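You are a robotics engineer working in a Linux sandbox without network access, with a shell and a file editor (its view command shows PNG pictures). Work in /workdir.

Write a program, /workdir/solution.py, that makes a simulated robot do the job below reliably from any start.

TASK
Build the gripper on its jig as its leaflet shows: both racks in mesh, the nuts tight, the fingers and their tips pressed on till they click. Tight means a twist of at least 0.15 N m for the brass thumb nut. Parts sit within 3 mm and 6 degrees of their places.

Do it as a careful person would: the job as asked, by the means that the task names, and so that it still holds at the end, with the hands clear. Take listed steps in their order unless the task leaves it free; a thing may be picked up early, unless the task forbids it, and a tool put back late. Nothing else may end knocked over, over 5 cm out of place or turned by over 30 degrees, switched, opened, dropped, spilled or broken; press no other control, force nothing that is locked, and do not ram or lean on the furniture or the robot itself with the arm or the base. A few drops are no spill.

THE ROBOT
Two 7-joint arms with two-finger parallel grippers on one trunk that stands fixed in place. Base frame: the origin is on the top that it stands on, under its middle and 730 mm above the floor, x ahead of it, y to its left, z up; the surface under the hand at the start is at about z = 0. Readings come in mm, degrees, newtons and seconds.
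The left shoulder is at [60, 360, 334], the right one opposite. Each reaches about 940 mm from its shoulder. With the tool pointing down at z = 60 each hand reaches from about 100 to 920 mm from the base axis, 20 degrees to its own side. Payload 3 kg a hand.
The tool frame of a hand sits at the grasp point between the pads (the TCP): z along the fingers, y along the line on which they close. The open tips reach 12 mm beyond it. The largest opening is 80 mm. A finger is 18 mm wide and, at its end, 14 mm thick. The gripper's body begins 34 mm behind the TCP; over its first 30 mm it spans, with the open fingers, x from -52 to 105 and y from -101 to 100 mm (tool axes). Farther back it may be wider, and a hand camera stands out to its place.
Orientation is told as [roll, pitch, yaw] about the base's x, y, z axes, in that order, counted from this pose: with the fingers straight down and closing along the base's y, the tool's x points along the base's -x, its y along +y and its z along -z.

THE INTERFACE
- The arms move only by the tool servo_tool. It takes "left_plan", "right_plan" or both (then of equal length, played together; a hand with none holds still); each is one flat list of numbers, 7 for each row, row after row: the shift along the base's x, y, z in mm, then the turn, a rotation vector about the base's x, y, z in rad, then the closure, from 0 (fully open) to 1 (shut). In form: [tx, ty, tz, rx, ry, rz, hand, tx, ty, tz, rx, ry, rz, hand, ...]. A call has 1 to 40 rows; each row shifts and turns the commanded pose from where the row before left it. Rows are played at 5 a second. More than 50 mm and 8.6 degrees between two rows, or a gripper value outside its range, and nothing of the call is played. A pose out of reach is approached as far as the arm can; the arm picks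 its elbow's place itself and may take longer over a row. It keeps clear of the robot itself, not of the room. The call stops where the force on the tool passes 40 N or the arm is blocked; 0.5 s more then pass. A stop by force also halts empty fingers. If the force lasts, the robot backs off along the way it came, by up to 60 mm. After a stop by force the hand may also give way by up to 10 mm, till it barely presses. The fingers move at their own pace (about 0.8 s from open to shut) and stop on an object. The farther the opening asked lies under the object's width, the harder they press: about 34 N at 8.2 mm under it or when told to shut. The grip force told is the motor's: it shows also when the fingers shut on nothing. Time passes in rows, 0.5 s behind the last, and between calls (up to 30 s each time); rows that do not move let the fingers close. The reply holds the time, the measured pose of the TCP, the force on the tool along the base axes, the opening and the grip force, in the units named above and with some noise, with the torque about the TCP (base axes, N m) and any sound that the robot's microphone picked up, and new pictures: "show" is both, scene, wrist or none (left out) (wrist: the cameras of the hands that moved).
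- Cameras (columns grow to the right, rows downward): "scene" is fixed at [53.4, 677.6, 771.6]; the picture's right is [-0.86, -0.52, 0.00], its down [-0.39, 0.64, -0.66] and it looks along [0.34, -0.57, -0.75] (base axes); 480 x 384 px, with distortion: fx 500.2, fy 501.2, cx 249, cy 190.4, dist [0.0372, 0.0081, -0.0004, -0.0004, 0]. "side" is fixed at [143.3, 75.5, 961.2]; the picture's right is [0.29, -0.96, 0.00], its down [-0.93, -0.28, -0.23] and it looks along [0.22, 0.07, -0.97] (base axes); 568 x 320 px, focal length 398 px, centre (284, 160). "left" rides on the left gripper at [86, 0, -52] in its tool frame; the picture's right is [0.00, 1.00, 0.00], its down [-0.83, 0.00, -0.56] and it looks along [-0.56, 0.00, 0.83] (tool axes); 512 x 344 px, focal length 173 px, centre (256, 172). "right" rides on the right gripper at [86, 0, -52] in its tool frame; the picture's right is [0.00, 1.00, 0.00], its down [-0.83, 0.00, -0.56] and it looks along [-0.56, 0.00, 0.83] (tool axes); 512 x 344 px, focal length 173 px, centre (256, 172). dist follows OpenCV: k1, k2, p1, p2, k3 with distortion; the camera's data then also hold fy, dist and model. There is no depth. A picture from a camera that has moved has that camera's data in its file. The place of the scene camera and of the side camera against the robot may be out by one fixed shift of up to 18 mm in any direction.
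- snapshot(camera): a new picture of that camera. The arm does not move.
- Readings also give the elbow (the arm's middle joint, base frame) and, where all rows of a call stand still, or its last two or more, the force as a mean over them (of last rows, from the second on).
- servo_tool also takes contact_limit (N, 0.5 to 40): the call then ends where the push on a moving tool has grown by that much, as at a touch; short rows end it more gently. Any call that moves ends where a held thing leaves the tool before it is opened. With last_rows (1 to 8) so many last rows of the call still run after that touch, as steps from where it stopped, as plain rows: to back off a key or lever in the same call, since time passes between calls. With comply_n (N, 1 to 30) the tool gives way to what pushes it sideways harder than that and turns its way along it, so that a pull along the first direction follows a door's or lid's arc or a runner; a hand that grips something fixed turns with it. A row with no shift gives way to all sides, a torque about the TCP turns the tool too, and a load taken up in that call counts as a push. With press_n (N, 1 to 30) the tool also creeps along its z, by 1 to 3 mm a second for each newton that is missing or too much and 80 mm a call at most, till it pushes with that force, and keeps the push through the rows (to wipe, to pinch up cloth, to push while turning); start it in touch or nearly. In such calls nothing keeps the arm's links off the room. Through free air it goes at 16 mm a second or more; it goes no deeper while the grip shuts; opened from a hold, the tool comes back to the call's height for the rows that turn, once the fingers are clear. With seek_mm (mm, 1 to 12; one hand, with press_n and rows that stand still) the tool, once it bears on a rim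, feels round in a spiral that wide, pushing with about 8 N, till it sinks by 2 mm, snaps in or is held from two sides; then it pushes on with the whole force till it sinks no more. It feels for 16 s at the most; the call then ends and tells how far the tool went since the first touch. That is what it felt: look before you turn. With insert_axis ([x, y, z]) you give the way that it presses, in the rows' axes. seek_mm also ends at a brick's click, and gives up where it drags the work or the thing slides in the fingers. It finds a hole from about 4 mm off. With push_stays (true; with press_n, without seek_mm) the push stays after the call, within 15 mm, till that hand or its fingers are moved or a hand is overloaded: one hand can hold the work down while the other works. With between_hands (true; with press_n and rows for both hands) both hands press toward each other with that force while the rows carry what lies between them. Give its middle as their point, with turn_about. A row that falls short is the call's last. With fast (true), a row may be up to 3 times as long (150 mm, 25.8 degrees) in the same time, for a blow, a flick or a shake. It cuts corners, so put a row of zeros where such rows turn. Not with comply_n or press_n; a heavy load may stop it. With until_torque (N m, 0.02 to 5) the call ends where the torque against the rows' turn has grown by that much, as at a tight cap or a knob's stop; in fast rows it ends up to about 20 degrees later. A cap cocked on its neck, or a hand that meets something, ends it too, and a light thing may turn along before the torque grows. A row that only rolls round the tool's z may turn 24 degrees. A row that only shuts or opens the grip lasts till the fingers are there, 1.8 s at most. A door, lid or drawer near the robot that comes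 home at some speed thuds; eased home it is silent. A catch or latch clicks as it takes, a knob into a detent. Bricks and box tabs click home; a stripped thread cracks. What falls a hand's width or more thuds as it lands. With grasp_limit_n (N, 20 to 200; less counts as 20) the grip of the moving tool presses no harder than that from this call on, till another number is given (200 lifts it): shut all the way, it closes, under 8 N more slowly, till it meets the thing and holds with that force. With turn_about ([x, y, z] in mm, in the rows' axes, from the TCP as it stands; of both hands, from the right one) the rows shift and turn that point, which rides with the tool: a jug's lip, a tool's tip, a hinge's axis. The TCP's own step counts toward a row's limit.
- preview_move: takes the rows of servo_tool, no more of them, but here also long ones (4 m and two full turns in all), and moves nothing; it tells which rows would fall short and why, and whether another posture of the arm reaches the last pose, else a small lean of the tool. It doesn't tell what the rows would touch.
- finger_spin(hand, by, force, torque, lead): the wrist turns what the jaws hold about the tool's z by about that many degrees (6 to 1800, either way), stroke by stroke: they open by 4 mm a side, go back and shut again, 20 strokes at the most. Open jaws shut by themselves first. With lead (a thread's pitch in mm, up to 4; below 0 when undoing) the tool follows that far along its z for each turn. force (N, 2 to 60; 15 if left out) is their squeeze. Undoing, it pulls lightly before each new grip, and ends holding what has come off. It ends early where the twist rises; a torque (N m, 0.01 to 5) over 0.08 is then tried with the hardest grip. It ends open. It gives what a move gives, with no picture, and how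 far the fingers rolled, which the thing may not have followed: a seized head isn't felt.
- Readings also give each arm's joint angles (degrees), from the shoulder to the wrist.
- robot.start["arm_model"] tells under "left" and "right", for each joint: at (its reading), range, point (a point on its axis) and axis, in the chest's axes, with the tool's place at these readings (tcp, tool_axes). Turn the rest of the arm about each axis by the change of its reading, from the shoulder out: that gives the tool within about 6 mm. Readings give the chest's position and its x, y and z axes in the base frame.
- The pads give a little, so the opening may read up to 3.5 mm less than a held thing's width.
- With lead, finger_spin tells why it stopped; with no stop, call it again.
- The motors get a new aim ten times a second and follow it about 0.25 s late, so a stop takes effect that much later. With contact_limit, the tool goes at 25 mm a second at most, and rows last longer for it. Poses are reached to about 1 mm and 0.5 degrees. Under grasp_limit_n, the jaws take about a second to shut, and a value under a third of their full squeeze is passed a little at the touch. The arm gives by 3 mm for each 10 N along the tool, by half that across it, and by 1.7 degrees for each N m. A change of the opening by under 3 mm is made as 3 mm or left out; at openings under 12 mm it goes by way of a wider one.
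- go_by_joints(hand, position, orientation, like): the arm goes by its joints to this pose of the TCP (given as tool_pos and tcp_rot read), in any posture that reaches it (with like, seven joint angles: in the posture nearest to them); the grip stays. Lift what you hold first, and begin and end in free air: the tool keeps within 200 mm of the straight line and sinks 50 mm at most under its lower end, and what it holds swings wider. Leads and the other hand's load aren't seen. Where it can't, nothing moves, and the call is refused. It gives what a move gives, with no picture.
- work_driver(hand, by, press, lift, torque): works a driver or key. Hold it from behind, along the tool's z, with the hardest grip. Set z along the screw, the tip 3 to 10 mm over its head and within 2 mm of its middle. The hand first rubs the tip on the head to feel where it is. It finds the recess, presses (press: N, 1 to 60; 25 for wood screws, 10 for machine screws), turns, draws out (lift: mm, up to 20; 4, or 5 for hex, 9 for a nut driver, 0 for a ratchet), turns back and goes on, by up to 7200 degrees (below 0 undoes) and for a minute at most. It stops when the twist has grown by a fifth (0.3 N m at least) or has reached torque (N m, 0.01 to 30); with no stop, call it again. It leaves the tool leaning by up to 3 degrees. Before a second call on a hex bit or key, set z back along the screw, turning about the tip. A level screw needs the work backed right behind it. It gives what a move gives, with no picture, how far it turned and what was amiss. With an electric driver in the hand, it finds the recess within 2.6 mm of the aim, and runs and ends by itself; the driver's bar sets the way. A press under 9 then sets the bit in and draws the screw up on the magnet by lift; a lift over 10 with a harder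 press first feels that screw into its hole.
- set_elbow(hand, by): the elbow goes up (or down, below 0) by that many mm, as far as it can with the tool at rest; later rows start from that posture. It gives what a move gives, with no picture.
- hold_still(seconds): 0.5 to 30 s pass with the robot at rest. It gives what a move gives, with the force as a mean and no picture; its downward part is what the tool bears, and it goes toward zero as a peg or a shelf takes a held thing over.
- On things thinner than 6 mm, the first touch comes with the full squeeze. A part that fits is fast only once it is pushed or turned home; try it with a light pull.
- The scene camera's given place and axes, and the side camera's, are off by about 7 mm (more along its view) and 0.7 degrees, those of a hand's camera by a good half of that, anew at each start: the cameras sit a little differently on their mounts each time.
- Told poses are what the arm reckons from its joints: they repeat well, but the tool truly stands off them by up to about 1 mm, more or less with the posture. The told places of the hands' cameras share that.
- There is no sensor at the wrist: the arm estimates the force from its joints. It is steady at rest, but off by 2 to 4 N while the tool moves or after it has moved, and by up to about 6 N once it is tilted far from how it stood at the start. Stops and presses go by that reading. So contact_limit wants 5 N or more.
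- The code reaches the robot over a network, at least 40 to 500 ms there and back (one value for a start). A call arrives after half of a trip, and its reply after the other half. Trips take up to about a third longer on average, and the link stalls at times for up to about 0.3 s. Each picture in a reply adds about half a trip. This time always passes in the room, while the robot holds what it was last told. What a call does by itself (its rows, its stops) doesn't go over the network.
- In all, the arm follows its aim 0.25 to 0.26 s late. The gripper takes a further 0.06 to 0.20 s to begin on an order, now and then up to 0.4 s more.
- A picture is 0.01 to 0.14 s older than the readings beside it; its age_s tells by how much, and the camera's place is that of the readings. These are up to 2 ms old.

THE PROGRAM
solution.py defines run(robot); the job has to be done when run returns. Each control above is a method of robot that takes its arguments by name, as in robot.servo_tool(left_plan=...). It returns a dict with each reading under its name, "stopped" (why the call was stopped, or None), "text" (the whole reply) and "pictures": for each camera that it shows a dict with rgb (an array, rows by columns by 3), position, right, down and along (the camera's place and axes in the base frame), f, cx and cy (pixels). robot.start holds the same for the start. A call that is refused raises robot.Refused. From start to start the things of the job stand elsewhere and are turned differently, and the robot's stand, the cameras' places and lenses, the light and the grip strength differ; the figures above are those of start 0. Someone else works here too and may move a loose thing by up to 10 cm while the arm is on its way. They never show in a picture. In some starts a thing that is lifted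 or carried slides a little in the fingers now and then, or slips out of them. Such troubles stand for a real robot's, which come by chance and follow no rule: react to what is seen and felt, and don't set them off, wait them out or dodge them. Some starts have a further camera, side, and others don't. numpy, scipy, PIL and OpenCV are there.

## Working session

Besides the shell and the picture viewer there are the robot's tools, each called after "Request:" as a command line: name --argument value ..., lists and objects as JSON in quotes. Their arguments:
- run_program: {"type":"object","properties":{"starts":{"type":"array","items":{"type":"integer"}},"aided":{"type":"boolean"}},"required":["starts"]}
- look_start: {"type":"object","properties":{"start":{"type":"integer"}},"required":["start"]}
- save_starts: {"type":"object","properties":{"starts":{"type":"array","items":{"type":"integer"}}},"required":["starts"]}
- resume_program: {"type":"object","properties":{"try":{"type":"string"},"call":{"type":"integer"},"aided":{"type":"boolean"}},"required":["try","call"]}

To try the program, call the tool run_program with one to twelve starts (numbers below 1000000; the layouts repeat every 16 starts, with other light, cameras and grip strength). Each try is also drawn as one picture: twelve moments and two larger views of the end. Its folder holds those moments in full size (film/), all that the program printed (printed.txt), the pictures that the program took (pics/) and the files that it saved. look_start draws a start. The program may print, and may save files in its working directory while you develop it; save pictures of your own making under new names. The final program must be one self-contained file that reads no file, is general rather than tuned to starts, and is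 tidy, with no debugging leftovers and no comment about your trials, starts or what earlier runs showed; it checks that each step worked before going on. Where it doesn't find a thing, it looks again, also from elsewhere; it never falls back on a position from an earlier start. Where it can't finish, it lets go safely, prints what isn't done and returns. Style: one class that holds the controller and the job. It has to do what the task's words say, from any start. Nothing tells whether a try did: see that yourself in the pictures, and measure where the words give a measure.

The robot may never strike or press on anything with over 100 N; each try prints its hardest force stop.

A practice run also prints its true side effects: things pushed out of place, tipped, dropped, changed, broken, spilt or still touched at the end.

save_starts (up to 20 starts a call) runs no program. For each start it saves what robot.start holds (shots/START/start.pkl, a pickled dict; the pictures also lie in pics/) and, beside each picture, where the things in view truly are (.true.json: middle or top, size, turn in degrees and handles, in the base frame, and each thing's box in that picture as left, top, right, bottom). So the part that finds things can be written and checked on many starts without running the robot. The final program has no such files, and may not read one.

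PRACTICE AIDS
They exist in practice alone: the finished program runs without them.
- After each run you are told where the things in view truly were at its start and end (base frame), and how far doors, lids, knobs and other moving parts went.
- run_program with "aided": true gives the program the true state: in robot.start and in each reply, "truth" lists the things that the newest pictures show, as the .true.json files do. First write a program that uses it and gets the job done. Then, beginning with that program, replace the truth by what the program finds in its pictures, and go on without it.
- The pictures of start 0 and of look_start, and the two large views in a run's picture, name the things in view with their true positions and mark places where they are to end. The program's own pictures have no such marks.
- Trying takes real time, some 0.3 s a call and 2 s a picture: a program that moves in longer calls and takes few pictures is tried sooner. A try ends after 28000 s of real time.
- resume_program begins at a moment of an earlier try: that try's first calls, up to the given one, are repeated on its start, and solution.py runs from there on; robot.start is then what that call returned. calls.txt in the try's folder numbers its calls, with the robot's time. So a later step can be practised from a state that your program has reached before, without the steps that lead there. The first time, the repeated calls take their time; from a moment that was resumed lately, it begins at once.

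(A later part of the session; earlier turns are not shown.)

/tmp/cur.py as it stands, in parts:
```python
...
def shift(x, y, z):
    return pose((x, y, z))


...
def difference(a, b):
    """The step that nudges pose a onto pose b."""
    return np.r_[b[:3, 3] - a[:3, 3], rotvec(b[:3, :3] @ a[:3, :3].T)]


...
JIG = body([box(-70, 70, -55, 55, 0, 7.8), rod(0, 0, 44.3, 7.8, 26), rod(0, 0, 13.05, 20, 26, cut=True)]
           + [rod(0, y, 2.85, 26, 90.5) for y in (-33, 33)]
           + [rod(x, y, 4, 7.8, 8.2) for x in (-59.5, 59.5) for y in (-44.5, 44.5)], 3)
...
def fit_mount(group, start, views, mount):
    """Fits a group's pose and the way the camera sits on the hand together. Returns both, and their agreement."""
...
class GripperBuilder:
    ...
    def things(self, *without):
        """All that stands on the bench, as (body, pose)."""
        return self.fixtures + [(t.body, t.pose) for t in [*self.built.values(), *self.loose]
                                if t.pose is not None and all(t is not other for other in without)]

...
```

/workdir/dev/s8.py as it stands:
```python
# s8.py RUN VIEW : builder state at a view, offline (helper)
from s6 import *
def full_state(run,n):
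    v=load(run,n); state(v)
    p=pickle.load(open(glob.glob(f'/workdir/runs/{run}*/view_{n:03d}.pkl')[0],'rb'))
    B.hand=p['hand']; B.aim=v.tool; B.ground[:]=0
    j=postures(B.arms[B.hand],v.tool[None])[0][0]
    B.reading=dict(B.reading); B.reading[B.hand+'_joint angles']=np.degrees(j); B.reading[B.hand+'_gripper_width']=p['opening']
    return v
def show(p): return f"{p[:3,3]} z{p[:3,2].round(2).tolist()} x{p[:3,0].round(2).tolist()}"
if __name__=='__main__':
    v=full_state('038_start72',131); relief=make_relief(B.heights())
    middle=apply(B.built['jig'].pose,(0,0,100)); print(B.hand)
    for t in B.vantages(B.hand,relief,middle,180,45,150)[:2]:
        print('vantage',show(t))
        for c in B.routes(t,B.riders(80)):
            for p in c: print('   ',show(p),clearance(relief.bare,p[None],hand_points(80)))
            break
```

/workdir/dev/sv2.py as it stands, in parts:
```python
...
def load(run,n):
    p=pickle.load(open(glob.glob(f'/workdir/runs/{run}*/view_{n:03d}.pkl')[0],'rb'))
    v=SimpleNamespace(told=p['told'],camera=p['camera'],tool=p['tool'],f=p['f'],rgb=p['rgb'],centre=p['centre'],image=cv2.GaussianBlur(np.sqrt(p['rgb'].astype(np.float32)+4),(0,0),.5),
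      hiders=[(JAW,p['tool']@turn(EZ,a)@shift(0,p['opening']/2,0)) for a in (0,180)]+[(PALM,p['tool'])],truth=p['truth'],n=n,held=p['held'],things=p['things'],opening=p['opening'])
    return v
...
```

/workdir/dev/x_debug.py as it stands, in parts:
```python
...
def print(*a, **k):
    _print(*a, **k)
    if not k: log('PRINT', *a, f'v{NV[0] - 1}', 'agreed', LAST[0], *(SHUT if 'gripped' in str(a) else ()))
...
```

```bash
cd /workdir/dev; sed -n 1,40p ../runs/042_start90/log.txt | cut -c1-220; echo ...; sed -n 225,250p ../runs/042_start90/log.txt | cut -c1-220; grep -h "^calibrate" ../runs/04[12]*/log.txt
```

```text
calibrate left [ 3.7 -1.1 -1.5  0.2  0.5 -0.2] jig [395.6 121.9  -0.5  -0.1   0.2   0.9]
survey missing ['motor', 'housing', 'guide', 'pinion', 'rack', 'rack', 'nut', 'nut', 'finger', 'tip'] #68
  rest tumbled motor [464.  23. 117.] [-0.2 -0.8 -0.5] 0.19
  rest tumbled housing [394. 238.  68.] [0.9 0.1 0.4] 0.12
  rest tumbled guide [308. 181.  20.] [-0.1 -0.2 -1. ] 0.15
  rest tumbled pinion [439.  12.  99.] [0.6 0.8 0.2] 0.27
  rest tumbled rack [485. 134.  91.] [ 0.8 -0.6 -0.1] 0.34
  rest tumbled rack [485. 134.  91.] [ 0.8 -0.6 -0.1] 0.34
  rest tumbled nut [442.  25. 107.] [ 0.4 -0.1 -0.9] 0.18
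  rest tumbled nut [442.  25. 107.] [ 0.4 -0.1 -0.9] 0.18
  rest tumbled finger [320. 200.  -2.] [ 0.1 -0.   1. ] 0.18
  rest tumbled tip [0. 0. 0.] [0. 0. 1.] 0.0
  rest on assembly, missing ['motor', 'housing', 'guide', 'pinion', 'rack', 'rack', 'nut', 'nut', 'finger', 'tip'] v26
  rest tumbled motor [178. 238.  18.] [ 0.7 -0.6  0.4] 0.16
  lose motor [173. 266.  31.] from jig [-222.  143.]
  rest motor none v38
  rest tumbled motor [127. 225.   9.] [-1. -0.  0.] 0.12
  lose motor [106. 147.  12.] from jig [-289.   24.]
  rest motor none v40
  rest tumbled motor [ 358. -209.    9.] [-0.6 -0.8  0. ] 0.17
  lose motor [ 360. -175.   12.] from jig [ -35. -298.]
  rest motor none v44
  rest tumbled housing [423. 297.  -1.] [-0.  0.  1.] 0.36
  lose housing [424. 301.  17.] from jig [ 28. 178.]
  rest housing none v48
  rest tumbled guide [275. 184.  -0.] [ 0. -0.  1.] 0.49
  rest guide [275. 184.  -0.] [-0.  0.  1.] est-true [ 1.  -1.8 -0.4] yaw 6.5/-174.0 tilt 0.1/0 v52
  rest tumbled pinion [308. 348.  21.] [-0.1  0.2 -1. ] 0.5
  lose pinion [307. 353.  13.] from jig [-88. 230.]
  rest pinion none v55
  rest tumbled pinion [169. 261.  40.] [-0.5 -0.6 -0.6] 0.5
  lose pinion [160. 210.  12.] from jig [-235.   86.]
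  rest pinion none v58
  rest tumbled pinion [ 360. -174.   -2.] [-0.1  0.   1. ] 0.33
  lose pinion [ 365. -176.   12.] from jig [ -31. -299.]
  rest pinion none v62
  rest tumbled rack [398. 416.   0.] [-0.  0.  1.] 0.4
  lose rack [396. 420.  16.] from jig [ -0. 297.]
  rest rack none v66
  rest tumbled rack [277.  86.  -2.] [-0.  0.  1.] 0.35
...
  lose motor [172. 267.  31.] from jig [-223.  144.]
  rest motor none v292
  rest tumbled motor [511.  -9.  11.] [-1.   0.2  0.1] 0.14
  lose motor [480.  -2.  12.] from jig [  85. -125.]
  rest motor none v296
  rest tumbled motor [510. -75.  10.] [-0.9  0.4  0.1] 0.11
  lose motor [482. -80.  12.] from jig [  86. -203.]
  rest motor none v300
  rest tumbled rack [272.  87.   4.] [-0. -0.  1.] 0.34
  lose rack [276.  84.  15.] from jig [-120.  -39.]
  rest rack none v304
  rest tumbled rack [561.  -0.  32.] [-0.8  0.1  0.5] 0.28
  lose rack [540.  24.  16.] from jig [145. -99.]
  rest rack none v308
   #988 z 168.8 F [-3.3, 0.7, 0.1] w 79.7 | stopped in row 16: the force on the tool passed its limit at 115 N (the readings are from after the stop)
PRINT Trying again: the arm was stopped on its way. v310 agreed 0.2
  rest tumbled motor [197. 271.  13.] [-0.2  0.8  0.6] 0.18
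  lose motor [176. 263.  32.] from jig [-220.  140.]
  rest motor none v318
  rest tumbled motor [511. -10.  11.] [-0.9  0.4  0. ] 0.12
  lose motor [480.  -5.  11.] from jig [  85. -129.]
  rest motor none v322
  rest tumbled nut [165. 206.   8.] [ 0.3 -0.9  0.4] 0.3
  lose nut [160. 210.  10.] from jig [-236.   87.]
  rest nut none v325
  rest tumbled nut [160. 215.   6.] [-0.2  0.6  0.7] 0.37
calibrate left [-3.1 -3.9 -1.5 -0.3 -0.1  0.2] jig [396.5 175.6  -1.5   0.    0.    0.1]
calibrate right [ 0.7 -5.9 -3.3  0.2 -0.   0.2] jig [395.7 175.1  -0.8   0.   -0.1   0.1]
calibrate left [ 2.6 -0.5 -3.3  0.1 -0.   0.1] jig [396.6 175.9  -1.9   0.1   0.   -0.1]
calibrate right [ -0.3  -0.3 -13.5  -0.3  -0.1  -0.3] jig [396.7 176.   -2.5   0.1  -0.2  -0.1]
calibrate left [ 3.3  1.7  0.8  0.1 -0.  -0.1] jig [395.9 124.3  -0.3  -0.    0.1   0.1]
calibrate right [-2.2 -0.8  1.6 -0.1 -0.5 -0.5] jig [397.4 123.9  -0.1   0.   -0.1  -0.2]
calibrate left [-3.2  2.9  1.8 -0.1 -0.1  0.1] jig [397.6  74.6  -0.8   0.1   0.1  -0.1]
calibrate right [-0.1  2.4 -0.4 -0.2  0.1  0.2] jig [397.7  75.3  -1.    0.1  -0.   -0. ]
calibrate left [1.3 2.1 3.6 0.2 0.6 0.1] jig [397.4 125.4   0.9   0.    0.   -0.1]
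calibrate right [ 0.6 -2.1  0.1  0.1  0.1  0. ] jig [396.7 126.3   1.    0.1  -0.    0. ]
calibrate left [ 0.5 -2.5 -2.1  0.1 -0.   0.1] jig [346.   75.4  -1.8   0.    0.    0.1]
calibrate right [-1.3  0.   7.6  0.2 -0.1 -0.1] jig [345.9  74.5  -1.3   0.1  -0.   -0.1]
calibrate left [ 2.  -1.4 -0.7  0.1 -0.   0.1] jig [396.4 125.9   0.1  -0.    0.1   0. ]
calibrate right [-1.7  0.8 -0.5  0.2  0.  -0.3] jig [397.  125.1   0.   -0.1  -0.1  -0.2]
calibrate left [-4.1 -0.1 -5.4  0.   0.3 -0.3] jig [396.5 125.   -1.5  -0.   -0.1   0. ]
calibrate right [ 0.4 -3.2  2.   0.2 -0.1  0.1] jig [396.6 124.7  -1.   -0.   -0.1   0. ]
calibrate left [-1.7 -3.5 -5.5  0.1  0.2  0.3] jig [347.9 175.   -2.4  -0.2   0.    0. ]
calibrate right [-0.2  3.7 -5.3  0.2 -0.2 -0. ] jig [346.4 174.6  -3.   -0.2  -0.    0. ]
calibrate left [-1.1  2.3 -1.2  0.3  0.3 -0.2] jig [396.8 125.2  -0.3   0.1   0.1  -0. ]
calibrate right [-1.9  1.2 -6.7 -0.6  0.1 -0.2] jig [397.6 125.3  -0.7   0.1  -0.1  -0.1]
calibrate left [-1.6 -0.6 -3.2  0.1  0.2  0.5] jig [396.4 325.1  -0.4   0.   -0.   -0.1]
calibrate right [ 1.7  1.1 -2.5  0.6  0.3  0.1] jig [396.8 323.8  -0.6  -0.2   0.1  -0.1]
calibrate left [ 3.7 -1.1 -1.5  0.2  0.5 -0.2] jig [395.6 121.9  -0.5  -0.1   0.2   0.9]
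calibrate left [ 2.3 -0.5 -5.9 -0.6  0.   0.1] jig [346.3  74.7  -2.   -0.1   0.   -0. ]
calibrate right [-3.   0.2  2.9 -0.2  0.1 -0.1] jig [346.9  74.2  -1.9  -0.    0.1  -0.2]
calibrate left [-0.4 -0.8 -3.8  0.4  0.1  0.3] jig [345.5  75.2  -0.2   0.2   0.    0.1]
calibrate right [-1.5  0.9  2.8  0.2 -0.2 -0. ] jig [346.5  74.4  -0.2  -0.    0.1  -0.1]
calibrate left [-1.4  1.3  1.4  0.9 -0.  -0.3] jig [395.4 224.7   0.1  -0.1   0.   -0.1]
calibrate right [ 6.3  4.1  3.5 -0.   0.2 -0.1] jig [395.9 224.2  -0.4  -0.1   0.1  -0.1]
calibrate left [-1.1 -1.5 -5.5 -0.3  0.2  0.1] jig [396.9 124.1  -0.9  -0.   -0.   -0. ]
calibrate right [-3.7 -0.3 -3.6 -0.1  0.1 -0.1] jig [397.5 125.3  -0.9   0.    0.   -0.2]
```

```bash
cd /workdir/dev; cat c_search.py d_kinds.py
```

```text
# ---------------------------------------------------------------- finding things on the green mat

LAYERS = np.arange(3.0, 64, 6)
COLOURS = ('any', 'red', 'orange', 'brass', 'dark', 'grey', 'cream')


def ramp(x, low, high):
    return np.clip((x - low) / (high - low), 0, 1)


def widened(heights, by):
    size = 2 * round(by / CELL) + 1
    return cv2.dilate(heights, cv2.getStructuringElement(cv2.MORPH_ELLIPSE, (size, size)))


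def classify(view):
    """For each pixel: whether it shows the room at all, and how well it fits each of COLOURS ('any': not the mat)."""
    rgb = view.rgb.astype(np.float32) + 4
    green = (rgb[..., 1] > 1.12 * rgb[..., 0]) & (rgb[..., 1] > 1.02 * rgb[..., 2])
    red, light, blue = np.moveaxis(np.log(rgb / np.median(rgb[green] if green.any() else rgb[0], axis=0)), -1, 0)
    warm, cool = red - light, blue - light
    solid = np.maximum(ramp(np.hypot(warm - np.clip(0.2 * light, 0, 0.1), cool), 0.1, 0.2), ramp(light, -1.2, -1.6))
    plain = solid * ramp(warm, 0.7, 0.5) * ramp(cool, -0.2, -0.05)
    rows, columns = np.mgrid[2:rgb.shape[0]:4, 2:rgb.shape[1]:4]
    far = apply(view.camera, np.c_[(np.c_[columns.ravel(), rows.ravel()] - view.centre) / view.f, np.ones(rows.size)] * 500)
    seen = cv2.erode(unhidden(view, far, view.hiders).reshape(rows.shape).astype(np.float32), np.ones((3, 3)))
    return np.dstack([solid, ramp(warm, 0.5, 0.8) * ramp(cool, -0.25, -0.05), ramp(warm, 0.6, 0.85) * ramp(cool, -0.05, -0.25),
                      ramp(warm, 0.95, 0.7) * ramp(cool, -0.1, -0.3), plain * ramp(light, 0.2, -0.3),
                      plain * ramp(light, -0.7, -0.1), plain * ramp(light, -0.8, -0.3) * ramp(cool - 0.4 * warm, 0.05, -0.03),
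                      cv2.resize(seen, rgb.shape[1::-1], interpolation=cv2.INTER_NEAREST)]).astype(np.float32)


def make_volume(views, low, high):
    """What the views tell about the space over a piece of the bench: which of it is filled, and in what colour."""
    corner = MAP_CORNER + CELL * ((np.array(low, float) - MAP_CORNER) // CELL)
    shape = ((high - corner) // CELL).astype(int)
    spots = corner + CELL * (np.moveaxis(np.indices(shape), 0, -1) + 0.5)
    sums = np.zeros((len(LAYERS), *shape, len(COLOURS) + 1), np.float32)
    for view in views:
        classes = classify(view)
        classes[..., :-1] *= classes[..., -1:]
        for layer, z in zip(sums, LAYERS):
            pixels = project(view, np.dstack([spots, np.full(shape, z)]))
            layer += sample(classes, np.clip(pixels, -9, 999)) * in_picture(view, pixels, 1)[..., None]
    count = sums[..., -1]
    filled = 1 - np.clip((count - sums[..., 0]) / np.maximum(0.3 * count, 0.9), 0, 1)
    shares = np.moveaxis(sums[..., :-1] / np.maximum(count, 0.5)[..., None], -1, 0)
    piece = tuple(slice(i, i + n) for i, n in zip(np.round((corner - MAP_CORNER) / CELL).astype(int), shape))
    return SimpleNamespace(corner=corner, spots=spots, piece=piece, filled=filled, colour=dict(zip(COLOURS, filled * shares)))


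def make_template(b, rest, coloured=None, spacing=2.5):
    """Points of the layers that the resting body's coloured piece fills, and points that would be seen to be empty."""
    hull = apply(rest, b.hull)
    across = [np.arange(a - 7, z + 7, spacing) for a, z in zip(hull.min(0)[:2], hull.max(0)[:2])]
    points = np.stack(np.meshgrid(*across, LAYERS[LAYERS < hull[:, 2].max() + 12]), axis=-1).reshape(-1, 3)
    local = apply(inverse(rest), points)
    depth = depth_outside(b, local)
    eyes = apply(inverse(rest), [(0, 0, 300), (170, 0, 280), (-170, 0, 280), (0, 170, 280), (0, -170, 280)])
    missed = sum(np.isinf(first_hit(b, eye, local - eye)) for eye in eyes)
    chosen = [points[mask] for mask in (depth_outside(coloured or b, local) < -0.6, (depth > 1.5) & (depth < 7) & (missed >= 2))]
    return [some[np.random.default_rng(0).permutation(len(some))[:260]] for some in chosen]


def match(volume, template, colour, turns, spots):
    """How well the template fits at each of the spots when turned by each of the turns."""
    inside = volume.colour[colour]
    outside = (volume.filled + inside) / 2
    scores = np.zeros((len(turns), len(spots)), np.float32)
    for values, points, sign in ((inside, template[0], 1), (outside, template[1], -1)):
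        for score, p in zip(scores, turns):
            cells = ((spots[:, None] + apply(p, points)[:, :2] - volume.corner) * (1 / CELL)).astype(np.int32)
            cells = np.clip(cells, 0, np.array(values.shape[1:]) - 1)
            score += sign * values[np.searchsorted(LAYERS, points[:, 2] - 1), cells[..., 0], cells[..., 1]].mean(1)
    return scores


def search(volume, template, colour, span, most):
    """The best few places for a template, well apart, as (score, pose)."""
    middle = template[0].mean(0) * [1, 1, 0]
    template = [points - middle for points in template]
    radius = np.linalg.norm(template[0][:, :2], axis=1).mean()
    layers = np.searchsorted(LAYERS, template[0][:, 2] - 1)
    likely = np.tensordot(np.bincount(layers, minlength=len(LAYERS)) / len(layers), volume.colour[colour], 1)
    stride = int(np.clip(radius / 7, 1, 4))
    likely = cv2.GaussianBlur(likely, (0, 0), 0.4 * radius / CELL)[::stride, ::stride]
    spots = volume.spots[::stride, ::stride][likely > 0.2]
    spots = spots[np.argsort(-likely[likely > 0.2])[:6000]]
    turns = [turn(EZ, a) for a in np.arange(0, span, 12)]
    scores = match(volume, template, colour, turns, spots)
    found = []
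    while len(found) < most and scores.size and scores.max() > 0.05:
        i, j = np.unravel_index(scores.argmax(), scores.shape)
        near = spots[j] + np.mgrid[-2:3, -2:3].reshape(2, -1).T * 0.6 * stride
        finer = [turn(EZ, a) @ turns[i] for a in ((0, -3, 3, -6, 6) if len(turns) > 1 else (0,))]
        fine = match(volume, template, colour, finer, near)
        k, n = np.unravel_index(fine.argmax(), fine.shape)
        found.append((fine.max(), shift(*near[n], 0) @ finer[k] @ shift(*-middle)))
        scores[:, np.linalg.norm(spots - spots[j], axis=1) < 1.5 * radius + 5] = 0
    return found


def find_leaflet(volume, views):
    """The pose of the leaflet's stand, from the edge on which its sloping face meets the mat."""
    points = np.stack(np.meshgrid(np.arange(-19, 20, 2.0), np.arange(-232, 233, 8.0), LAYERS[0]), axis=-1).reshape(-1, 3)
    under = (points[:, 0] > 0) & (np.abs(points[:, 1]) < 210)
    fits = [fit_pose(LEAFLET.alone, place @ turn(EZ, a), views, stiffness([8, 20, 1, 0.3, 0.3, 3]), (6, 4, 3, 2), sway=1)
            for _, place in search(volume, [points[under], points[~under]], 'any', 1, 1) for a in (0, -2.5, 2.5)]
    return max(fits, key=lambda fit: fit[1])[0] if fits else None


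def strange_heights(volume, known):
    """Heights of the small things on the mat that aren't on the map of known ones. Tape counts for nothing."""
    tape = cv2.morphologyEx(np.uint8(volume.colour['brass'][0] > 0.4), cv2.MORPH_OPEN, np.ones((25, 1)))
    strange = (volume.filled[0] > 0.5) & (widened(tape, 6) == 0) & (widened(known, 8) == 0)
    _, labels, boxes, _ = cv2.connectedComponentsWithStats(cv2.morphologyEx(np.uint8(strange), cv2.MORPH_OPEN, np.ones((5, 5))))
    small = (boxes[:, 2:4].max(1) * CELL < 150)[labels] & (labels > 0)
    return small * np.minimum(6 * np.cumprod(volume.filled > 0.5, axis=0).sum(0), 30)


def hollowness(view, p, hiders):
    """How much of a dark patch within a rim shows where a tip at p has its socket; None if that is out of sight."""
    x, y = np.mgrid[-11:11.1:0.5, -16:16.1:0.5]
    points, face = apply(p, np.dstack([x, y, 0 * x])), (np.abs(x) < 6) & (np.abs(y) < 11)
    pixels = project(view, points)
    if unit(p[:3, 3] - view.camera[:3, 3]) @ p[:3, 2] < 0.45 or not in_picture(view, pixels).all():
        return None
    if not unhidden(view, points[face][::7], [*view.hiders, *hiders]).all():
        return None
    orange = sample(view.rgb.astype(np.float32), pixels, cv2.INTER_CUBIC) @ [1, -1, 0]
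    orange = cv2.GaussianBlur(np.maximum(orange, 0), (0, 0), 0.7) + 4
    rim = np.min([np.rot90(np.maximum.accumulate(np.rot90(orange, k)), -k) for k in range(4)], axis=0)
    return np.mean(1 - orange[face] / rim[face])


def tooth_turn(views, p):
    """By how many degrees the pinion's teeth are turned against the pose p."""
    angles, radii = np.meshgrid(np.radians(np.arange(0, 360, 2)), (9, 10, 11))
    points = apply(p, np.dstack([radii * np.cos(angles), radii * np.sin(angles), np.full(radii.shape, 5)]))
    waves = 0
    for view in views:
        classes = sample(classify(view), project(view, points))
        waves += np.sum((classes[..., 0] - classes[..., 0].mean()) * classes[..., -1] * np.exp(10j * (angles - np.pi / 10)))
    return np.degrees(np.angle(waves)) / 10


# ---------------------------------------------------------------- how each part lies, is gripped and is fitted

def resting(b, down):
    """The pose in which the body lies on the bench on its side that faces `down`."""
    planes = ConvexHull(b.hull).equations
    nearness = (planes[:, :3] @ unit(down)) / -(planes[:, :3] @ b.middle + planes[:, 3])
    p = pose(rotation=Rotation.align_vectors([-EZ], [planes[nearness.argmax(), :3]])[0].as_matrix())
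    return raised(p, -apply(p, b.hull)[:, 2].min())


def make_grips(b, sites):
    """Tool poses in the body's axes that pinch it at the sites (point, closing axis, width, demerit) and touch no more."""
    tools, widths, costs = [], [], []
    for point, axis, width, demerit in sites:
        along = EX if axis[2] else -EZ
        base = pose(point, np.array([np.cross(axis, along), axis, along]).T)
        points = hand_points(round(width + 2))
        room = np.where(points[:, 2] < -30, 2.0, 0.3)
        for angle, (x, z), flip in product(np.arange(0, 360, 7.5), ((0, 0), (0, 4.5), (0, 9), (5.5, 9), (-5.5, 9)), (0, 180)):
            tool = base @ turn(EY, angle) @ turn(EZ, flip) @ shift(-x, 0, -z)
            local = apply(tool, points)
            near = np.all((local > b.hull.min(0) - 2) & (local < b.hull.max(0) + 2), axis=1)
            if np.all(depth_outside(b, local[near]) > room[near]):
                tools.append(tool), widths.append(width), costs.append(demerit + (abs(x) * 2 + z) / 30)
    return SimpleNamespace(tools=np.array(tools), widths=np.array(widths), costs=np.array(costs))


def rough_grips(kind, p):
    """Grips from above across the middle of a part that lies at p, at any angle."""
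    hull, tools, widths = apply(p, kind.body.hull), [], []
    tips = np.r_[apply(p, kind.centre)[:2], max(hull[:, 2].min() + 3, hull[:, 2].max() - 25)]
    for yaw, lean in product(range(0, 360, 10), (0, -15, 15, 30)):
        tool = raised(pose(tips) @ turn(EZ, yaw) @ turn(EY, lean) @ DOWN @ shift(0, 0, -12), abs(lean) / 6)
        across = apply(inverse(tool), hull)[:, 1]
        tools.append(inverse(p) @ tool @ shift(0, (across.min() + across.max()) / 2, 0)), widths.append(np.ptp(across))
    return SimpleNamespace(tools=np.array(tools), widths=np.array(widths), costs=np.array(widths) / 20)


def make_plan(hand, twin, grips, index, twins=(), spots=(), rough=False):
    """Which hand takes a part by which grip, and then fits it as one of the twins or sets it down at one of the spots."""
    return SimpleNamespace(hand=hand, twin=twin, grip=grips.tools[index], width=grips.widths[index],
                           twins=twins, spots=spots, rough=rough)


def make_kind(name, b, colour, folds, downs, sites, entry, play=(0.5, 0.5, 0.1, 0.1, 0.1, 0.5), lean=23, press=0,
              coloured=None, shell=None):
    """A kind of part. It looks the same after 1/folds of a turn. It is fitted over `entry` mm by a tool that leans
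    by `lean` degrees at most, is pressed home with `press` newtons, and then has that play (mm, degrees)."""
    grips = make_grips(b, sites)
    grips.final = lean_of(grips.tools) < lean
    cloud = np.random.default_rng(0).uniform(b.hull.min(0), b.hull.max(0), (9000, 3))
    return SimpleNamespace(name=name, body=b, colour=colour, folds=folds, entry=entry, press=press, coloured=coloured,
                           centre=cloud[depth_outside(b, cloud) < 0].mean(0),
                           play=np.r_[play[:5], play[5] if folds <= 2 else 0.01],
                           twins=np.array([turn(EZ, 360 * i / folds) for i in range(folds)]),
                           rests=np.array([resting(shell or b, down) for down in downs]), grips=grips)


def make_steps():
    """The leaflet's steps: the part's name, its kind, the part that it sits on, and its place on that part."""
    motor = make_kind('motor', MOTOR, 'brass', 24, [-EZ, EX], [((0, 0, 34), EY, 24.9, 0), ((0, 0, 18), EY, 24, 0.5)], 6,
                      coloured=body([rod(0, 0, 12.45, 24.8, 39.3)]))
    housing = make_kind('housing', HOUSING, 'red', 2, [-EZ, EX, EY],
                        [((0, 0, z), EX, 46.6, z // 28) for z in (17.5, 25, 28)] + [((0, 0, 17.5), EZ, 35, 0.5)], 64.5)
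    guide = make_kind('guide', GUIDE, 'dark', 2, [-EZ, EZ, EY],
                      [((x, 0, 8), EY, 47, abs(x) / 60) for x in (-45, -22, 22, 45)] + [((0, 33, 8), EX, 15.5, 2)], 29.5)
    pinion = make_kind('pinion', PINION, 'brass', 10, [-EZ, EX, EZ],
                       [((0, 0, z), apply(turn(EZ, a), EY), *rest) for a in (0, 18) for z, *rest in ((19, 14.1, 0), (21.5, 14.1, 0.7), (8.5, 22.5, 2))], 17.5)
    pinion.grips.final &= pinion.grips.widths < 20
    rack = make_kind('rack', RACK, 'cream', 1, [-EZ, -EY, EY],
                     [((-20.35, -1.4, 24), EX, 12.1, 0), ((-20.35, -1.4, 24), EY, 8.15, 1)]
                     + [((-20.35, y, 27), EX, 12.1, 1.2) for y in (-3.9, 1.1)] + [((3, y, 4.75), EZ, 9.5, 2) for y in (0, -3)],
                     23.6, (2, 0.3, 0.1, 1, 0.1, 0.2))
    cover = make_kind('cover', COVER, 'grey', 2, [-EZ, EZ],
                      [((x, 0, 5), EY, 46.9, abs(x) / 60) for x in (-45, -22, 22, 45)] + [((0, 35, 5), EX, 18, 2)], 21.7)
    nut = make_kind('nut', NUT, 'brass', 24, [-EZ, EX, EZ], [((0, 0, 12), EY, 19.7, 0), ((0, 0, 8), EY, 19.7, 0.2)],
                    9.5, lean=1)
    nut.grips.final &= np.abs(nut.grips.tools[:, 0, 3]) < 1
    finger = make_kind('finger', FINGER, 'dark', 1, [EX, -EZ, -EX, -EY, EY],
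                       [((-4.55, -15, z), EY, 18.1, 0) for z in (31, 38, 45)] + [((-4.55, -15, 50), EX, 8, 1), ((0, -8.7, 8), EX, 18, 0.6)]
                       + [((-4, -8.7, 8), EY, 32.2, 0.6), ((-2, -15, 38), EY, 18.1, 0.8), ((-3, -15, 30.6), EZ, 61.3, 2)],
                       13, (2, 0.7, 0.2, 2, 0.7, 0.7), lean=8, press=28)
    tip = make_kind('tip', TIP, 'orange', 2, [EX, EY, EZ, -EZ],
                    [((0, 0, 13), EY, 24.5, 0), ((0, 0, 13), EX, 14, 0.5), ((0, 0, 11), EZ, 22, 0.8)],
                    17, (2, 1.5, 0.3, 2, 0.7, 0.7), lean=8, press=28,
                    shell=body([box(-7.5, 7.5, -12.5, 12.5, 0, 22)]))
    tip.grips.final |= (lean_of(tip.grips.tools) < 61) & (tip.grips.tools[:, 2, 0] > 0) & (tip.grips.widths > 24)
    on_post, on_blade = shift(-20.35, -1.375, 18.7) @ turn(EZ, 180), shift(-4.55, -15, 44.3)
    return [('motor', motor, 'jig', shift(0, 0, 20)), ('housing', housing, 'jig', shift(0, 0, 26)),
            ('guide', guide, 'jig', shift(0, 0, 61)), ('pinion', pinion, 'motor', shift(0, 0, 45)),
            ('first rack', rack, 'guide', shift(-15.7, -13.6, 4)),
            ('second rack', rack, 'guide', turn(EZ, 180) @ shift(-15.7, -13.6, 4)),
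            ('cover', cover, 'jig', shift(0, 0, 75)),
            ('first nut', nut, 'jig', shift(0, 33, 81)), ('second nut', nut, 'jig', shift(0, -33, 81)),
            ('first finger', finger, 'first rack', on_post), ('second finger', finger, 'second rack', on_post),
            ('first tip', tip, 'first finger', on_blade), ('second tip', tip, 'second finger', on_blade)]


def eased(kind, places, grips):
    """Tool poses [place, grip] that set a part down. Where the hand would touch the bench, they hold the part a
    little tilted, if it then tips the rest of the way by itself."""
    exact, hull = places[:, None] @ grips, kind.body.hull - kind.centre
    tools, back = exact.copy(), -exact[..., :3, 1] * np.sign(exact[..., 2, :1])
    for angle in (7.5, 15, 22.5, 30):
        i, j = np.nonzero((lowest(tools, hand_points(30)) < SKIM + 0.5) & (exact[..., 2, 2] < 0.2))
        tilted, more, most = np.tile(np.eye(4), (3, len(i), 1, 1))
        for p, extra in ((tilted, 0), (more, 7), (most, 8)):
            p[:, :3, :3] = Rotation.from_rotvec(back[i, j] * np.radians(angle + extra)).as_matrix() @ places[i, :3, :3]
        steady = lowest(most, hull) < lowest(more, hull)
        tilted[:, :3, 3] = np.c_[(places[i] @ np.r_[kind.centre, 1])[:, :2], -lowest(tilted, hull)]
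        tools[i[steady], j[steady]] = (tilted @ shift(*-kind.centre) @ grips[j])[steady]
    return tools


def usable_grips(kind):
    """The ways in which a kind of part can lie; for each, the grips that can take it there, and that can set it down so."""
    rests = np.array([rest @ twin for rest in kind.rests for twin in (kind.twins[:1] if rest[2, 2] ** 2 > 0.99 else kind.twins)])
    return rests, *((lowest(tools, hand_points(30)) > SKIM) & (tools[..., 2, 2] < -0.15) & (np.abs(tools[..., 2, 1]) < 0.13)
                    for tools in (rests[:, None] @ kind.grips.tools, eased(kind, rests, kind.grips.tools)))


def likely_poses(volume, kind, rests, most):
    """The best few (score, pose) for a part of the kind in each of the rests."""
    for rest in rests:
        standing = rest[2, 2] ** 2 > 0.99
        looks = [(kind.coloured, kind.colour)] + [(None, 'any')] * bool(kind.coloured and not standing)
        for coloured, colour in looks:
            template = make_template(kind.body, rest, coloured)
            for score, place in search(volume, template, colour, 360 / kind.folds if standing else 360, most):
                yield score, place @ rest


def sightings(volume, views, kind, rests):
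    """Where a part of the kind may lie in one of the rests, likeliest first, as (merit, agreement, pose)."""
    rests = [*rests] + [raised(rests[0], BLOCK_HEIGHT)] * (kind.name == 'cover')
    fits = [(score, *fit_lying(kind, p, views, (2.5, 2, 1.5), sway=1)) for score, p in likely_poses(volume, kind, rests, 5)]
    return sorted(((score + agreed, agreed, p) for score, p, agreed in fits), key=lambda one: -one[0])


def fit_seated(part, goal, views, hiders, heights=(0,)):
    """Fits a part that sits near the goal, within its play, at the best of the heights over it."""
    play = part.kind.play
    starts = [goal @ shift(x, 0, z) for x in ((0, -2.5, 2.5, -5, 5) if play[0] > 1 else (0,)) for z in heights]
    fits = [fit_pose(part.body.alone, p, views, stiffness(play, goal[:3, :3]), (3, 2, 1.5, 1.5), hiders, 0.15) for p in starts]
    return max(fits, key=lambda fit: fit[1] - 0.01 * np.linalg.norm(fit[0][:3, 3] - goal[:3, 3]))


def fit_jaw(group, home, last, views, hiders):
    """Fits a rack with what sits on it. It may have slid from its home, and leans inward under their weight."""
    def merit(p, agreed):
        return agreed - 0.006 * np.linalg.norm(p[:3, 3] - last[:3, 3])
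    starts = [home @ shift(x, 0, 0) @ turn(EX, a) for x in np.arange(-10.5, 26, 1.5) for a in (0, -2, -4)[:2 * len(group) - 1]]
    starts.sort(key=lambda p: -merit(p, agreement([edge_equations(group, p, view, 1.5, hiders) for view in views])))
    pull = stiffness([2, 0.4, 0.2, 1.5, 0.3, 0.3], home[:3, :3])
    return max((fit_pose(group, p, views, pull, (2.5, 2, 1.5), hiders, 0.15) for p in starts[:4]), key=lambda fit: merit(*fit))


def fit_lying(kind, start, views, windows, hiders=(), sway=0.3):
    """Fits a part that lies on the bench. Its tilt is kept, unless it fits clearly better when propped on something."""
    spin = 0.01 if kind.folds > 2 and start[2, 2] ** 2 > 0.99 else 7
    p, agreed = fit_pose(kind.body.alone, start, views, stiffness([4, 4, 0.7, 0.05, 0.05, spin]), windows, hiders, sway)
    if 0.3 < agreed < 0.75:
        propped, better = fit_pose(kind.body.alone, p, views, stiffness([4, 4, 3, 6, 6, spin]), (4, *windows), hiders, sway)
        if better > max(agreed + 0.13, 0.65) and lowest(propped, kind.body.hull) > -3.5:
            return propped, better
    return p, agreed


def tumbled_poses(kind, views, middle, reach, things):
    """Poses at any tilt and height, within reach of the middle, in which a part fills what the views show in its colour."""
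    b, rng = kind.body, np.random.default_rng(0)
    corner, shape = np.r_[middle[:2] - reach, 0], (reach, reach, int(middle[2] + reach) // 2)
    spots = corner + 2 * (np.moveaxis(np.indices(shape), 0, -1).reshape(reach ** 2, -1, 3) + 0.5)
    shown = sum(sample(classify(view)[..., COLOURS.index(kind.colour)], np.clip(project(view, spots), -9, 999)) for view in views)
    shown, spots = (shown.ravel() / len(views)) ** 2, spots.reshape(-1, 3)
    some = np.flatnonzero(shown > 0.2)
    for other, p in things:
        near = some[np.linalg.norm(spots[some] - apply(p, other.middle), axis=1) < other.radius]
        for few in np.array_split(near, len(near) // 20000 + 1):
            shown[few[depth_outside(other, apply(inverse(p), spots[few])) < -0.5]] = -0.3
    cloud = rng.uniform(b.hull.min(0) - 7, b.hull.max(0) + 7, (9000, 3))
    depth = depth_outside(b, cloud)
    points = np.r_[cloud[depth_outside(kind.coloured or b, cloud) < 0][:90], cloud[(depth > 2) & (depth < 7)][:90]] - kind.centre

    def merit(turns, places):
        cells = np.int32((points @ turns.as_matrix().transpose(0, 2, 1) + places[:, None] - corner) / 2)
        values = shown[np.ravel_multi_index(cells.T, shape, mode='clip')] - (cells.T[2] < 0)
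        return values[:-90].mean(0) - 0.7 * np.maximum(values[-90:], 0).mean(0)

    odds = np.maximum(shown[some], 0) ** 3
    if not odds.sum():
        return []
    places = spots[rng.choice(some, 12000, p=odds / odds.sum())]
    upright = Rotation.from_rotvec(rng.uniform(0, 7, (6000, 1)) * EZ) * Rotation.from_matrix(rng.choice(kind.rests, 6000)[:, :3, :3])
    turns = Rotation.concatenate([upright, Rotation.random(6000, random_state=0)])
    best = np.argsort(-merit(turns, places))[:60]
    for spread in np.geomspace(5, 0.7, 12):
        steps = spread * rng.normal(size=(60, 40, 6)) * (np.arange(40) > 0)[:, None]
        best, steps = np.repeat(best, 40), steps.reshape(-1, 6)
        turns, places = Rotation.from_rotvec(steps[:, 3:] / (b.radius + 6)) * turns[best], places[best] + 0.6 * steps[:, :3]
        merits = merit(turns, places)
        best = merits.reshape(60, 40).argmax(1) + 40 * np.arange(60)
    return [pose(places[i], turns[i].as_matrix()) @ shift(*-kind.centre) for i in best[np.argsort(-merits[best])]]


def fit_tumbled(kind, views, middle, reach, things):
    """Fits a part that lies anyhow on or against the things. Returns its pose and its agreement."""
    starts, fits = tumbled_poses(kind, views, middle, reach, things)[:24], [(np.eye(4), 0)]
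    for start in starts:
        p, agreed = fit_pose(kind.body.alone, start, views, stiffness([4, 4, 4, 8, 8, 8]), (5, 4, 3, 2, 1.5, 1.5), things)
        points = apply(p, kind.body.points)
        if points[:, 2].min() > -4 and all(np.mean(depth_outside(b, apply(inverse(q), points)) < -1.5) < 0.1 for b, q in things):
            fits.append((p, agreed))
    return max(fits, key=lambda fit: fit[1] + 0.03 * fit[0][2, 2])


def least_agreement(part):
    """How well a loose part has to fit the pictures. The more often it was lost, the less is asked."""
    return max(0.45 - 0.06 * part.doubts, 0.3)


def cheapest(costs, most):
    """The indices of the lowest few finite costs."""
    order = np.argsort(costs, axis=None, kind='stable')[:most]
    return [np.unravel_index(i, costs.shape) for i in order if costs.flat[i] < np.inf]
```

```bash
cd /workdir/dev; cat > k1.py <<'E'
# k1.py RUNS: calibration offline
from s8 import *
for d in sorted(sum((glob.glob(f'/workdir/runs/{r}*') for r in sys.argv[1:]),[])):
    run=os.path.basename(d)
    V=[load(run,n) for n in range(16)]
    idx=[v.n for v in V if v.things and np.allclose(v.camera,v.told)]
    idx=[n for n in idx if n<15]
    vs=[V[n] for n in idx]; jig=vs[0].things[0][1]
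    T=[t for t in vs[-1].truth if 'jig' in t['name']]
    print(run,idx,'start',show(jig),'truth',T[0]['centre'] if T else None, T[0]['yaw'] if T else None)
    for z in (0,-10,10):
        t0=time.time(); p,m,a=fit_mount(JIG.alone,jig,vs,shift(0,0,z))
        e=difference(np.eye(4),m); print('   ',z,round(a,2),np.r_[e[:3],np.degrees(e[3:])],p[:3,3],np.degrees(np.arctan2(p[1,0],p[0,0])).round(1),round(time.time()-t0,1))
E
python k1.py 042
```

```text
042_start85 [8, 9, 10, 11, 12, 13, 14] start [399.5 123.9  -0.7] z[0.0, -0.0, 1.0] x[-0.0, 1.0, 0.0] truth None None
    0 0.74 [ 2.  -1.3 -0.8  0.1 -0.   0.1] [396.3 125.9   0.4] 90.0 0.3
    -10 0.74 [ 2.  -1.3 -0.8  0.1 -0.   0.1] [396.3 125.9   0.4] 90.0 0.3
    10 0.64 [ 1.8 -0.7 -0.5  0.2  0.   0.1] [396.5 125.8   0.5] 90.1 0.3
042_start86 [8, 9, 10, 11, 12, 13] start [396.3 126.5  -4. ] z[-0.0, 0.0, 1.0] x[0.0, 1.0, -0.0] truth None None
    0 0.76 [-4.1 -0.1 -5.4  0.   0.3 -0.3] [396.5 125.   -1.5] 90.0 0.2
    -10 0.76 [-4.1 -0.  -5.4  0.   0.3 -0.3] [396.5 125.   -1.5] 90.0 0.2
    10 0.72 [-4.1 -2.4 -1.7  0.   0.3 -0.3] [396.3 124.9  -5.7] 90.0 0.2
042_start87 [8, 9, 10, 11, 12, 13, 14] start [352.4 172.8  -3.1] z[-0.0, -0.01, 1.0] x[-0.01, 1.0, 0.01] truth None None
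    0 0.71 [-1.8 -3.4 -5.5  0.1  0.2  0.2] [347.8 174.9  -2.6] 90.0 0.2
    -10 0.7 [-1.7 -3.5 -5.5  0.1  0.2  0.2] [347.8 174.9  -2.6] 90.0 0.3
    10 0.48 [-2.7 -2.2 -3.   0.6  0.1  0.6] [347.5 173.8  -3.7] 90.0 0.2
042_start88 [8, 9, 10, 11, 12, 13] start [396.7 124.6  -1.2] z[-0.0, 0.0, 1.0] x[0.0, 1.0, -0.0] truth None None
    0 0.86 [-1.1  2.3 -1.2  0.3  0.3 -0.2] [396.8 125.2  -0.3] 90.0 0.2
    -10 0.86 [-1.1  2.3 -1.2  0.3  0.3 -0.2] [396.8 125.2  -0.3] 90.0 0.2
    10 0.86 [-1.1  2.3 -1.2  0.3  0.3 -0.2] [396.8 125.2  -0.3] 90.0 0.2
042_start89 [8, 9, 10, 11, 12, 13] start [397.8 325.9  -2.3] z[-0.0, 0.01, 1.0] x[-0.01, 1.0, -0.01] truth None None
    0 0.78 [-1.6 -0.6 -3.2  0.1  0.2  0.6] [396.4 325.1  -0.3] 89.9 0.2
    -10 0.78 [-1.6 -0.6 -3.2  0.1  0.2  0.5] [396.4 325.1  -0.3] 89.9 0.2
    10 0.79 [-1.6 -0.6 -3.2  0.1  0.2  0.5] [396.4 325.1  -0.4] 89.9 0.2
042_start90 [8, 9, 10, 11, 12, 13] start [399.2 118.4  -1. ] z[0.0, 0.0, 1.0] x[-0.01, 1.0, -0.0] truth None None
    0 0.55 [ 3.3 -0.9 -1.1  0.   0.5 -0.3] [396.6 121.4  -0.5] 91.0 0.2
    -10 0.55 [ 3.7 -1.1 -1.5  0.2  0.5 -0.2] [395.6 121.9  -0.5] 90.9 0.2
    10 0.5 [ 4.4  0.9 -0.4  0.1  0.5  0. ] [398.  122.8  -0.2] 90.8 0.2
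042_start91 [8, 9, 10, 11, 12, 13, 14] start [343.6  71.6  -3.9] z[0.01, 0.0, 1.0] x[-0.0, 1.0, -0.0] truth None None
    0 0.72 [ 2.2 -0.4 -6.1 -0.6  0.1  0.1] [346.1  74.7  -1.8] 90.0 0.3
    -10 0.72 [ 2.2 -0.4 -6.1 -0.6  0.1  0.1] [346.1  74.7  -1.8] 90.0 0.3
    10 0.68 [ 2.4 -2.6 -2.6 -0.6 -0.   0.1] [346.   74.6  -5.7] 90.0 0.3
042_start92 [8, 9, 10, 11, 12, 13, 14] start [348.9  73.2  -1.7] z[-0.0, 0.0, 1.0] x[-0.0, 1.0, -0.0] truth None None
    0 0.73 [-0.5 -0.8 -3.8  0.4  0.1  0.2] [345.5  75.3  -0.2] 90.1 0.2
    -10 0.73 [-0.5 -0.8 -3.8  0.4  0.1  0.2] [345.5  75.3  -0.2] 90.1 0.3
    10 0.63 [-1.4 -0.8 -3.2  0.4  0.4  0. ] [345.6  74.8  -0.2] 90.4 0.3
042_start93 [8, 9, 10, 11, 12, 13] start [398.1 225.1   1.1] z[-0.01, -0.0, 1.0] x[0.01, 1.0, 0.0] truth None None
    0 0.81 [-1.4  1.3  1.4  0.9 -0.  -0.3] [395.4 224.7   0.1] 89.9 0.2
    -10 0.63 [-1.9  0.9  0.1  0.5  0.2 -0.5] [395.6 224.7   1.1] 90.2 0.2
    10 0.81 [-1.4  1.4  1.4  0.9 -0.1 -0.3] [395.4 224.7   0.1] 89.9 0.2
042_start94 [8, 9, 10, 11, 12, 13] start [397.5 122.9  -3.3] z[0.0, 0.01, 1.0] x[-0.0, 1.0, -0.01] truth None None
    0 0.8 [-1.1 -1.5 -5.5 -0.3  0.2  0.1] [396.9 124.1  -0.9] 90.0 0.2
    -10 0.8 [-1.1 -1.5 -5.5 -0.3  0.2  0.1] [396.9 124.1  -0.9] 90.0 0.3
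    10 0.55 [-0.3 -1.8 -1.   0.1  0.  -0.2] [397.6 123.7  -4.4] 90.3 0.3
```

```bash
cd /workdir/dev; cat > k2.py <<'E'
# k2.py RUNS: calibration offline, many starts
from s8 import *
for d in sorted(sum((glob.glob(f'/workdir/runs/{r}*') for r in sys.argv[1:]),[])):
    run=os.path.basename(d)
    try: V=[load(run,n) for n in range(14)]
    except Exception: continue
    idx=[v.n for v in V if v.things and np.allclose(v.camera,v.told)]
    vs=[V[n] for n in idx]
    if len(vs)<3: continue
    jig=vs[0].things[0][1]
    R=[]
    for x,y,z in product((0,-5,5),(0,-5,5),(0,-9,9)):
        p,m,a=fit_mount(JIG.alone,jig,vs,shift(x,y,z))
        e=difference(np.eye(4),m); R.append((a,np.r_[e[:3],np.degrees(e[3:])],p[:3,3]))
    b=max(R,key=lambda r:r[0]); o=max(R[:3],key=lambda r:r[0])
    print(run,len(vs),'best',round(b[0],2),b[1],b[2],'old',round(o[0],2),'n good',sum(r[0]>b[0]-0.03 for r in R), 'next',sorted([round(r[0],2) for r in R if np.linalg.norm(r[1][:3]-b[1][:3])>2])[-1:],flush=True)
E
python k2.py 042 041
```

```text
041_start79 6 best 0.83 [-3.1 -4.  -1.5 -0.3 -0.1  0.2] [396.5 175.6  -1.5] old 0.83 n good 14 next [np.float32(0.7)]
041_start80 6 best 0.73 [ 2.6 -0.5 -3.3  0.1 -0.   0.1] [396.6 175.9  -1.9] old 0.73 n good 19 next [np.float32(0.59)]
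041_start81 6 best 0.85 [ 3.3  1.7  0.8  0.1 -0.  -0.1] [395.9 124.3  -0.3] old 0.85 n good 19 next [np.float32(0.68)]
041_start82 6 best 0.88 [-3.2  2.8  1.9 -0.1 -0.1  0.1] [397.6  74.6  -0.7] old 0.87 n good 19 next [np.float32(0.72)]
041_start83 6 best 0.77 [1.3 2.1 3.6 0.2 0.6 0.1] [397.4 125.4   0.9] old 0.77 n good 19 next [np.float32(0.63)]
041_start84 6 best 0.87 [ 0.5 -2.5 -2.1  0.1  0.   0.1] [346.   75.4  -1.8] old 0.87 n good 19 next [np.float32(0.7)]
042_start85 6 best 0.82 [ 2.  -1.4 -0.7  0.1 -0.   0.1] [396.4 125.9   0.2] old 0.81 n good 17 next [np.float32(0.6)]
042_start86 6 best 0.76 [-4.1 -0.1 -5.4  0.   0.3 -0.3] [396.5 125.   -1.5] old 0.76 n good 17 next [np.float32(0.72)]
042_start87 6 best 0.8 [-1.7 -3.5 -5.5  0.1  0.2  0.3] [347.9 175.   -2.4] old 0.8 n good 20 next [np.float32(0.61)]
042_start88 6 best 0.86 [-1.1  2.3 -1.2  0.3  0.3 -0.2] [396.8 125.2  -0.3] old 0.86 n good 25 next [np.float32(0.78)]
042_start89 6 best 0.79 [-1.6 -0.6 -3.2  0.1  0.2  0.5] [396.4 325.1  -0.4] old 0.78 n good 21 next [np.float32(0.55)]
042_start90 6 best 0.77 [ 7.5 -1.7 -1.5 -0.   0.1  0.5] [395.9 125.3  -0.6] old 0.55 n good 2 next [np.float32(0.6)]
042_start91 6 best 0.78 [ 2.3 -0.5 -5.9 -0.6  0.   0.1] [346.3  74.7  -2. ] old 0.78 n good 21 next [np.float32(0.75)]
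042_start92 6 best 0.81 [-0.3 -0.9 -3.7  0.4  0.1  0.2] [345.5  75.3  -0.3] old 0.8 n good 18 next [np.float32(0.56)]
042_start93 6 best 0.82 [-1.3  1.5  1.5  0.9 -0.1 -0.3] [395.4 224.7   0.1] old 0.81 n good 20 next [np.float32(0.54)]
042_start94 6 best 0.8 [-1.1 -1.5 -5.5 -0.3  0.2  0.1] [396.9 124.1  -0.9] old 0.8 n good 18 next [np.float32(0.75)]
```

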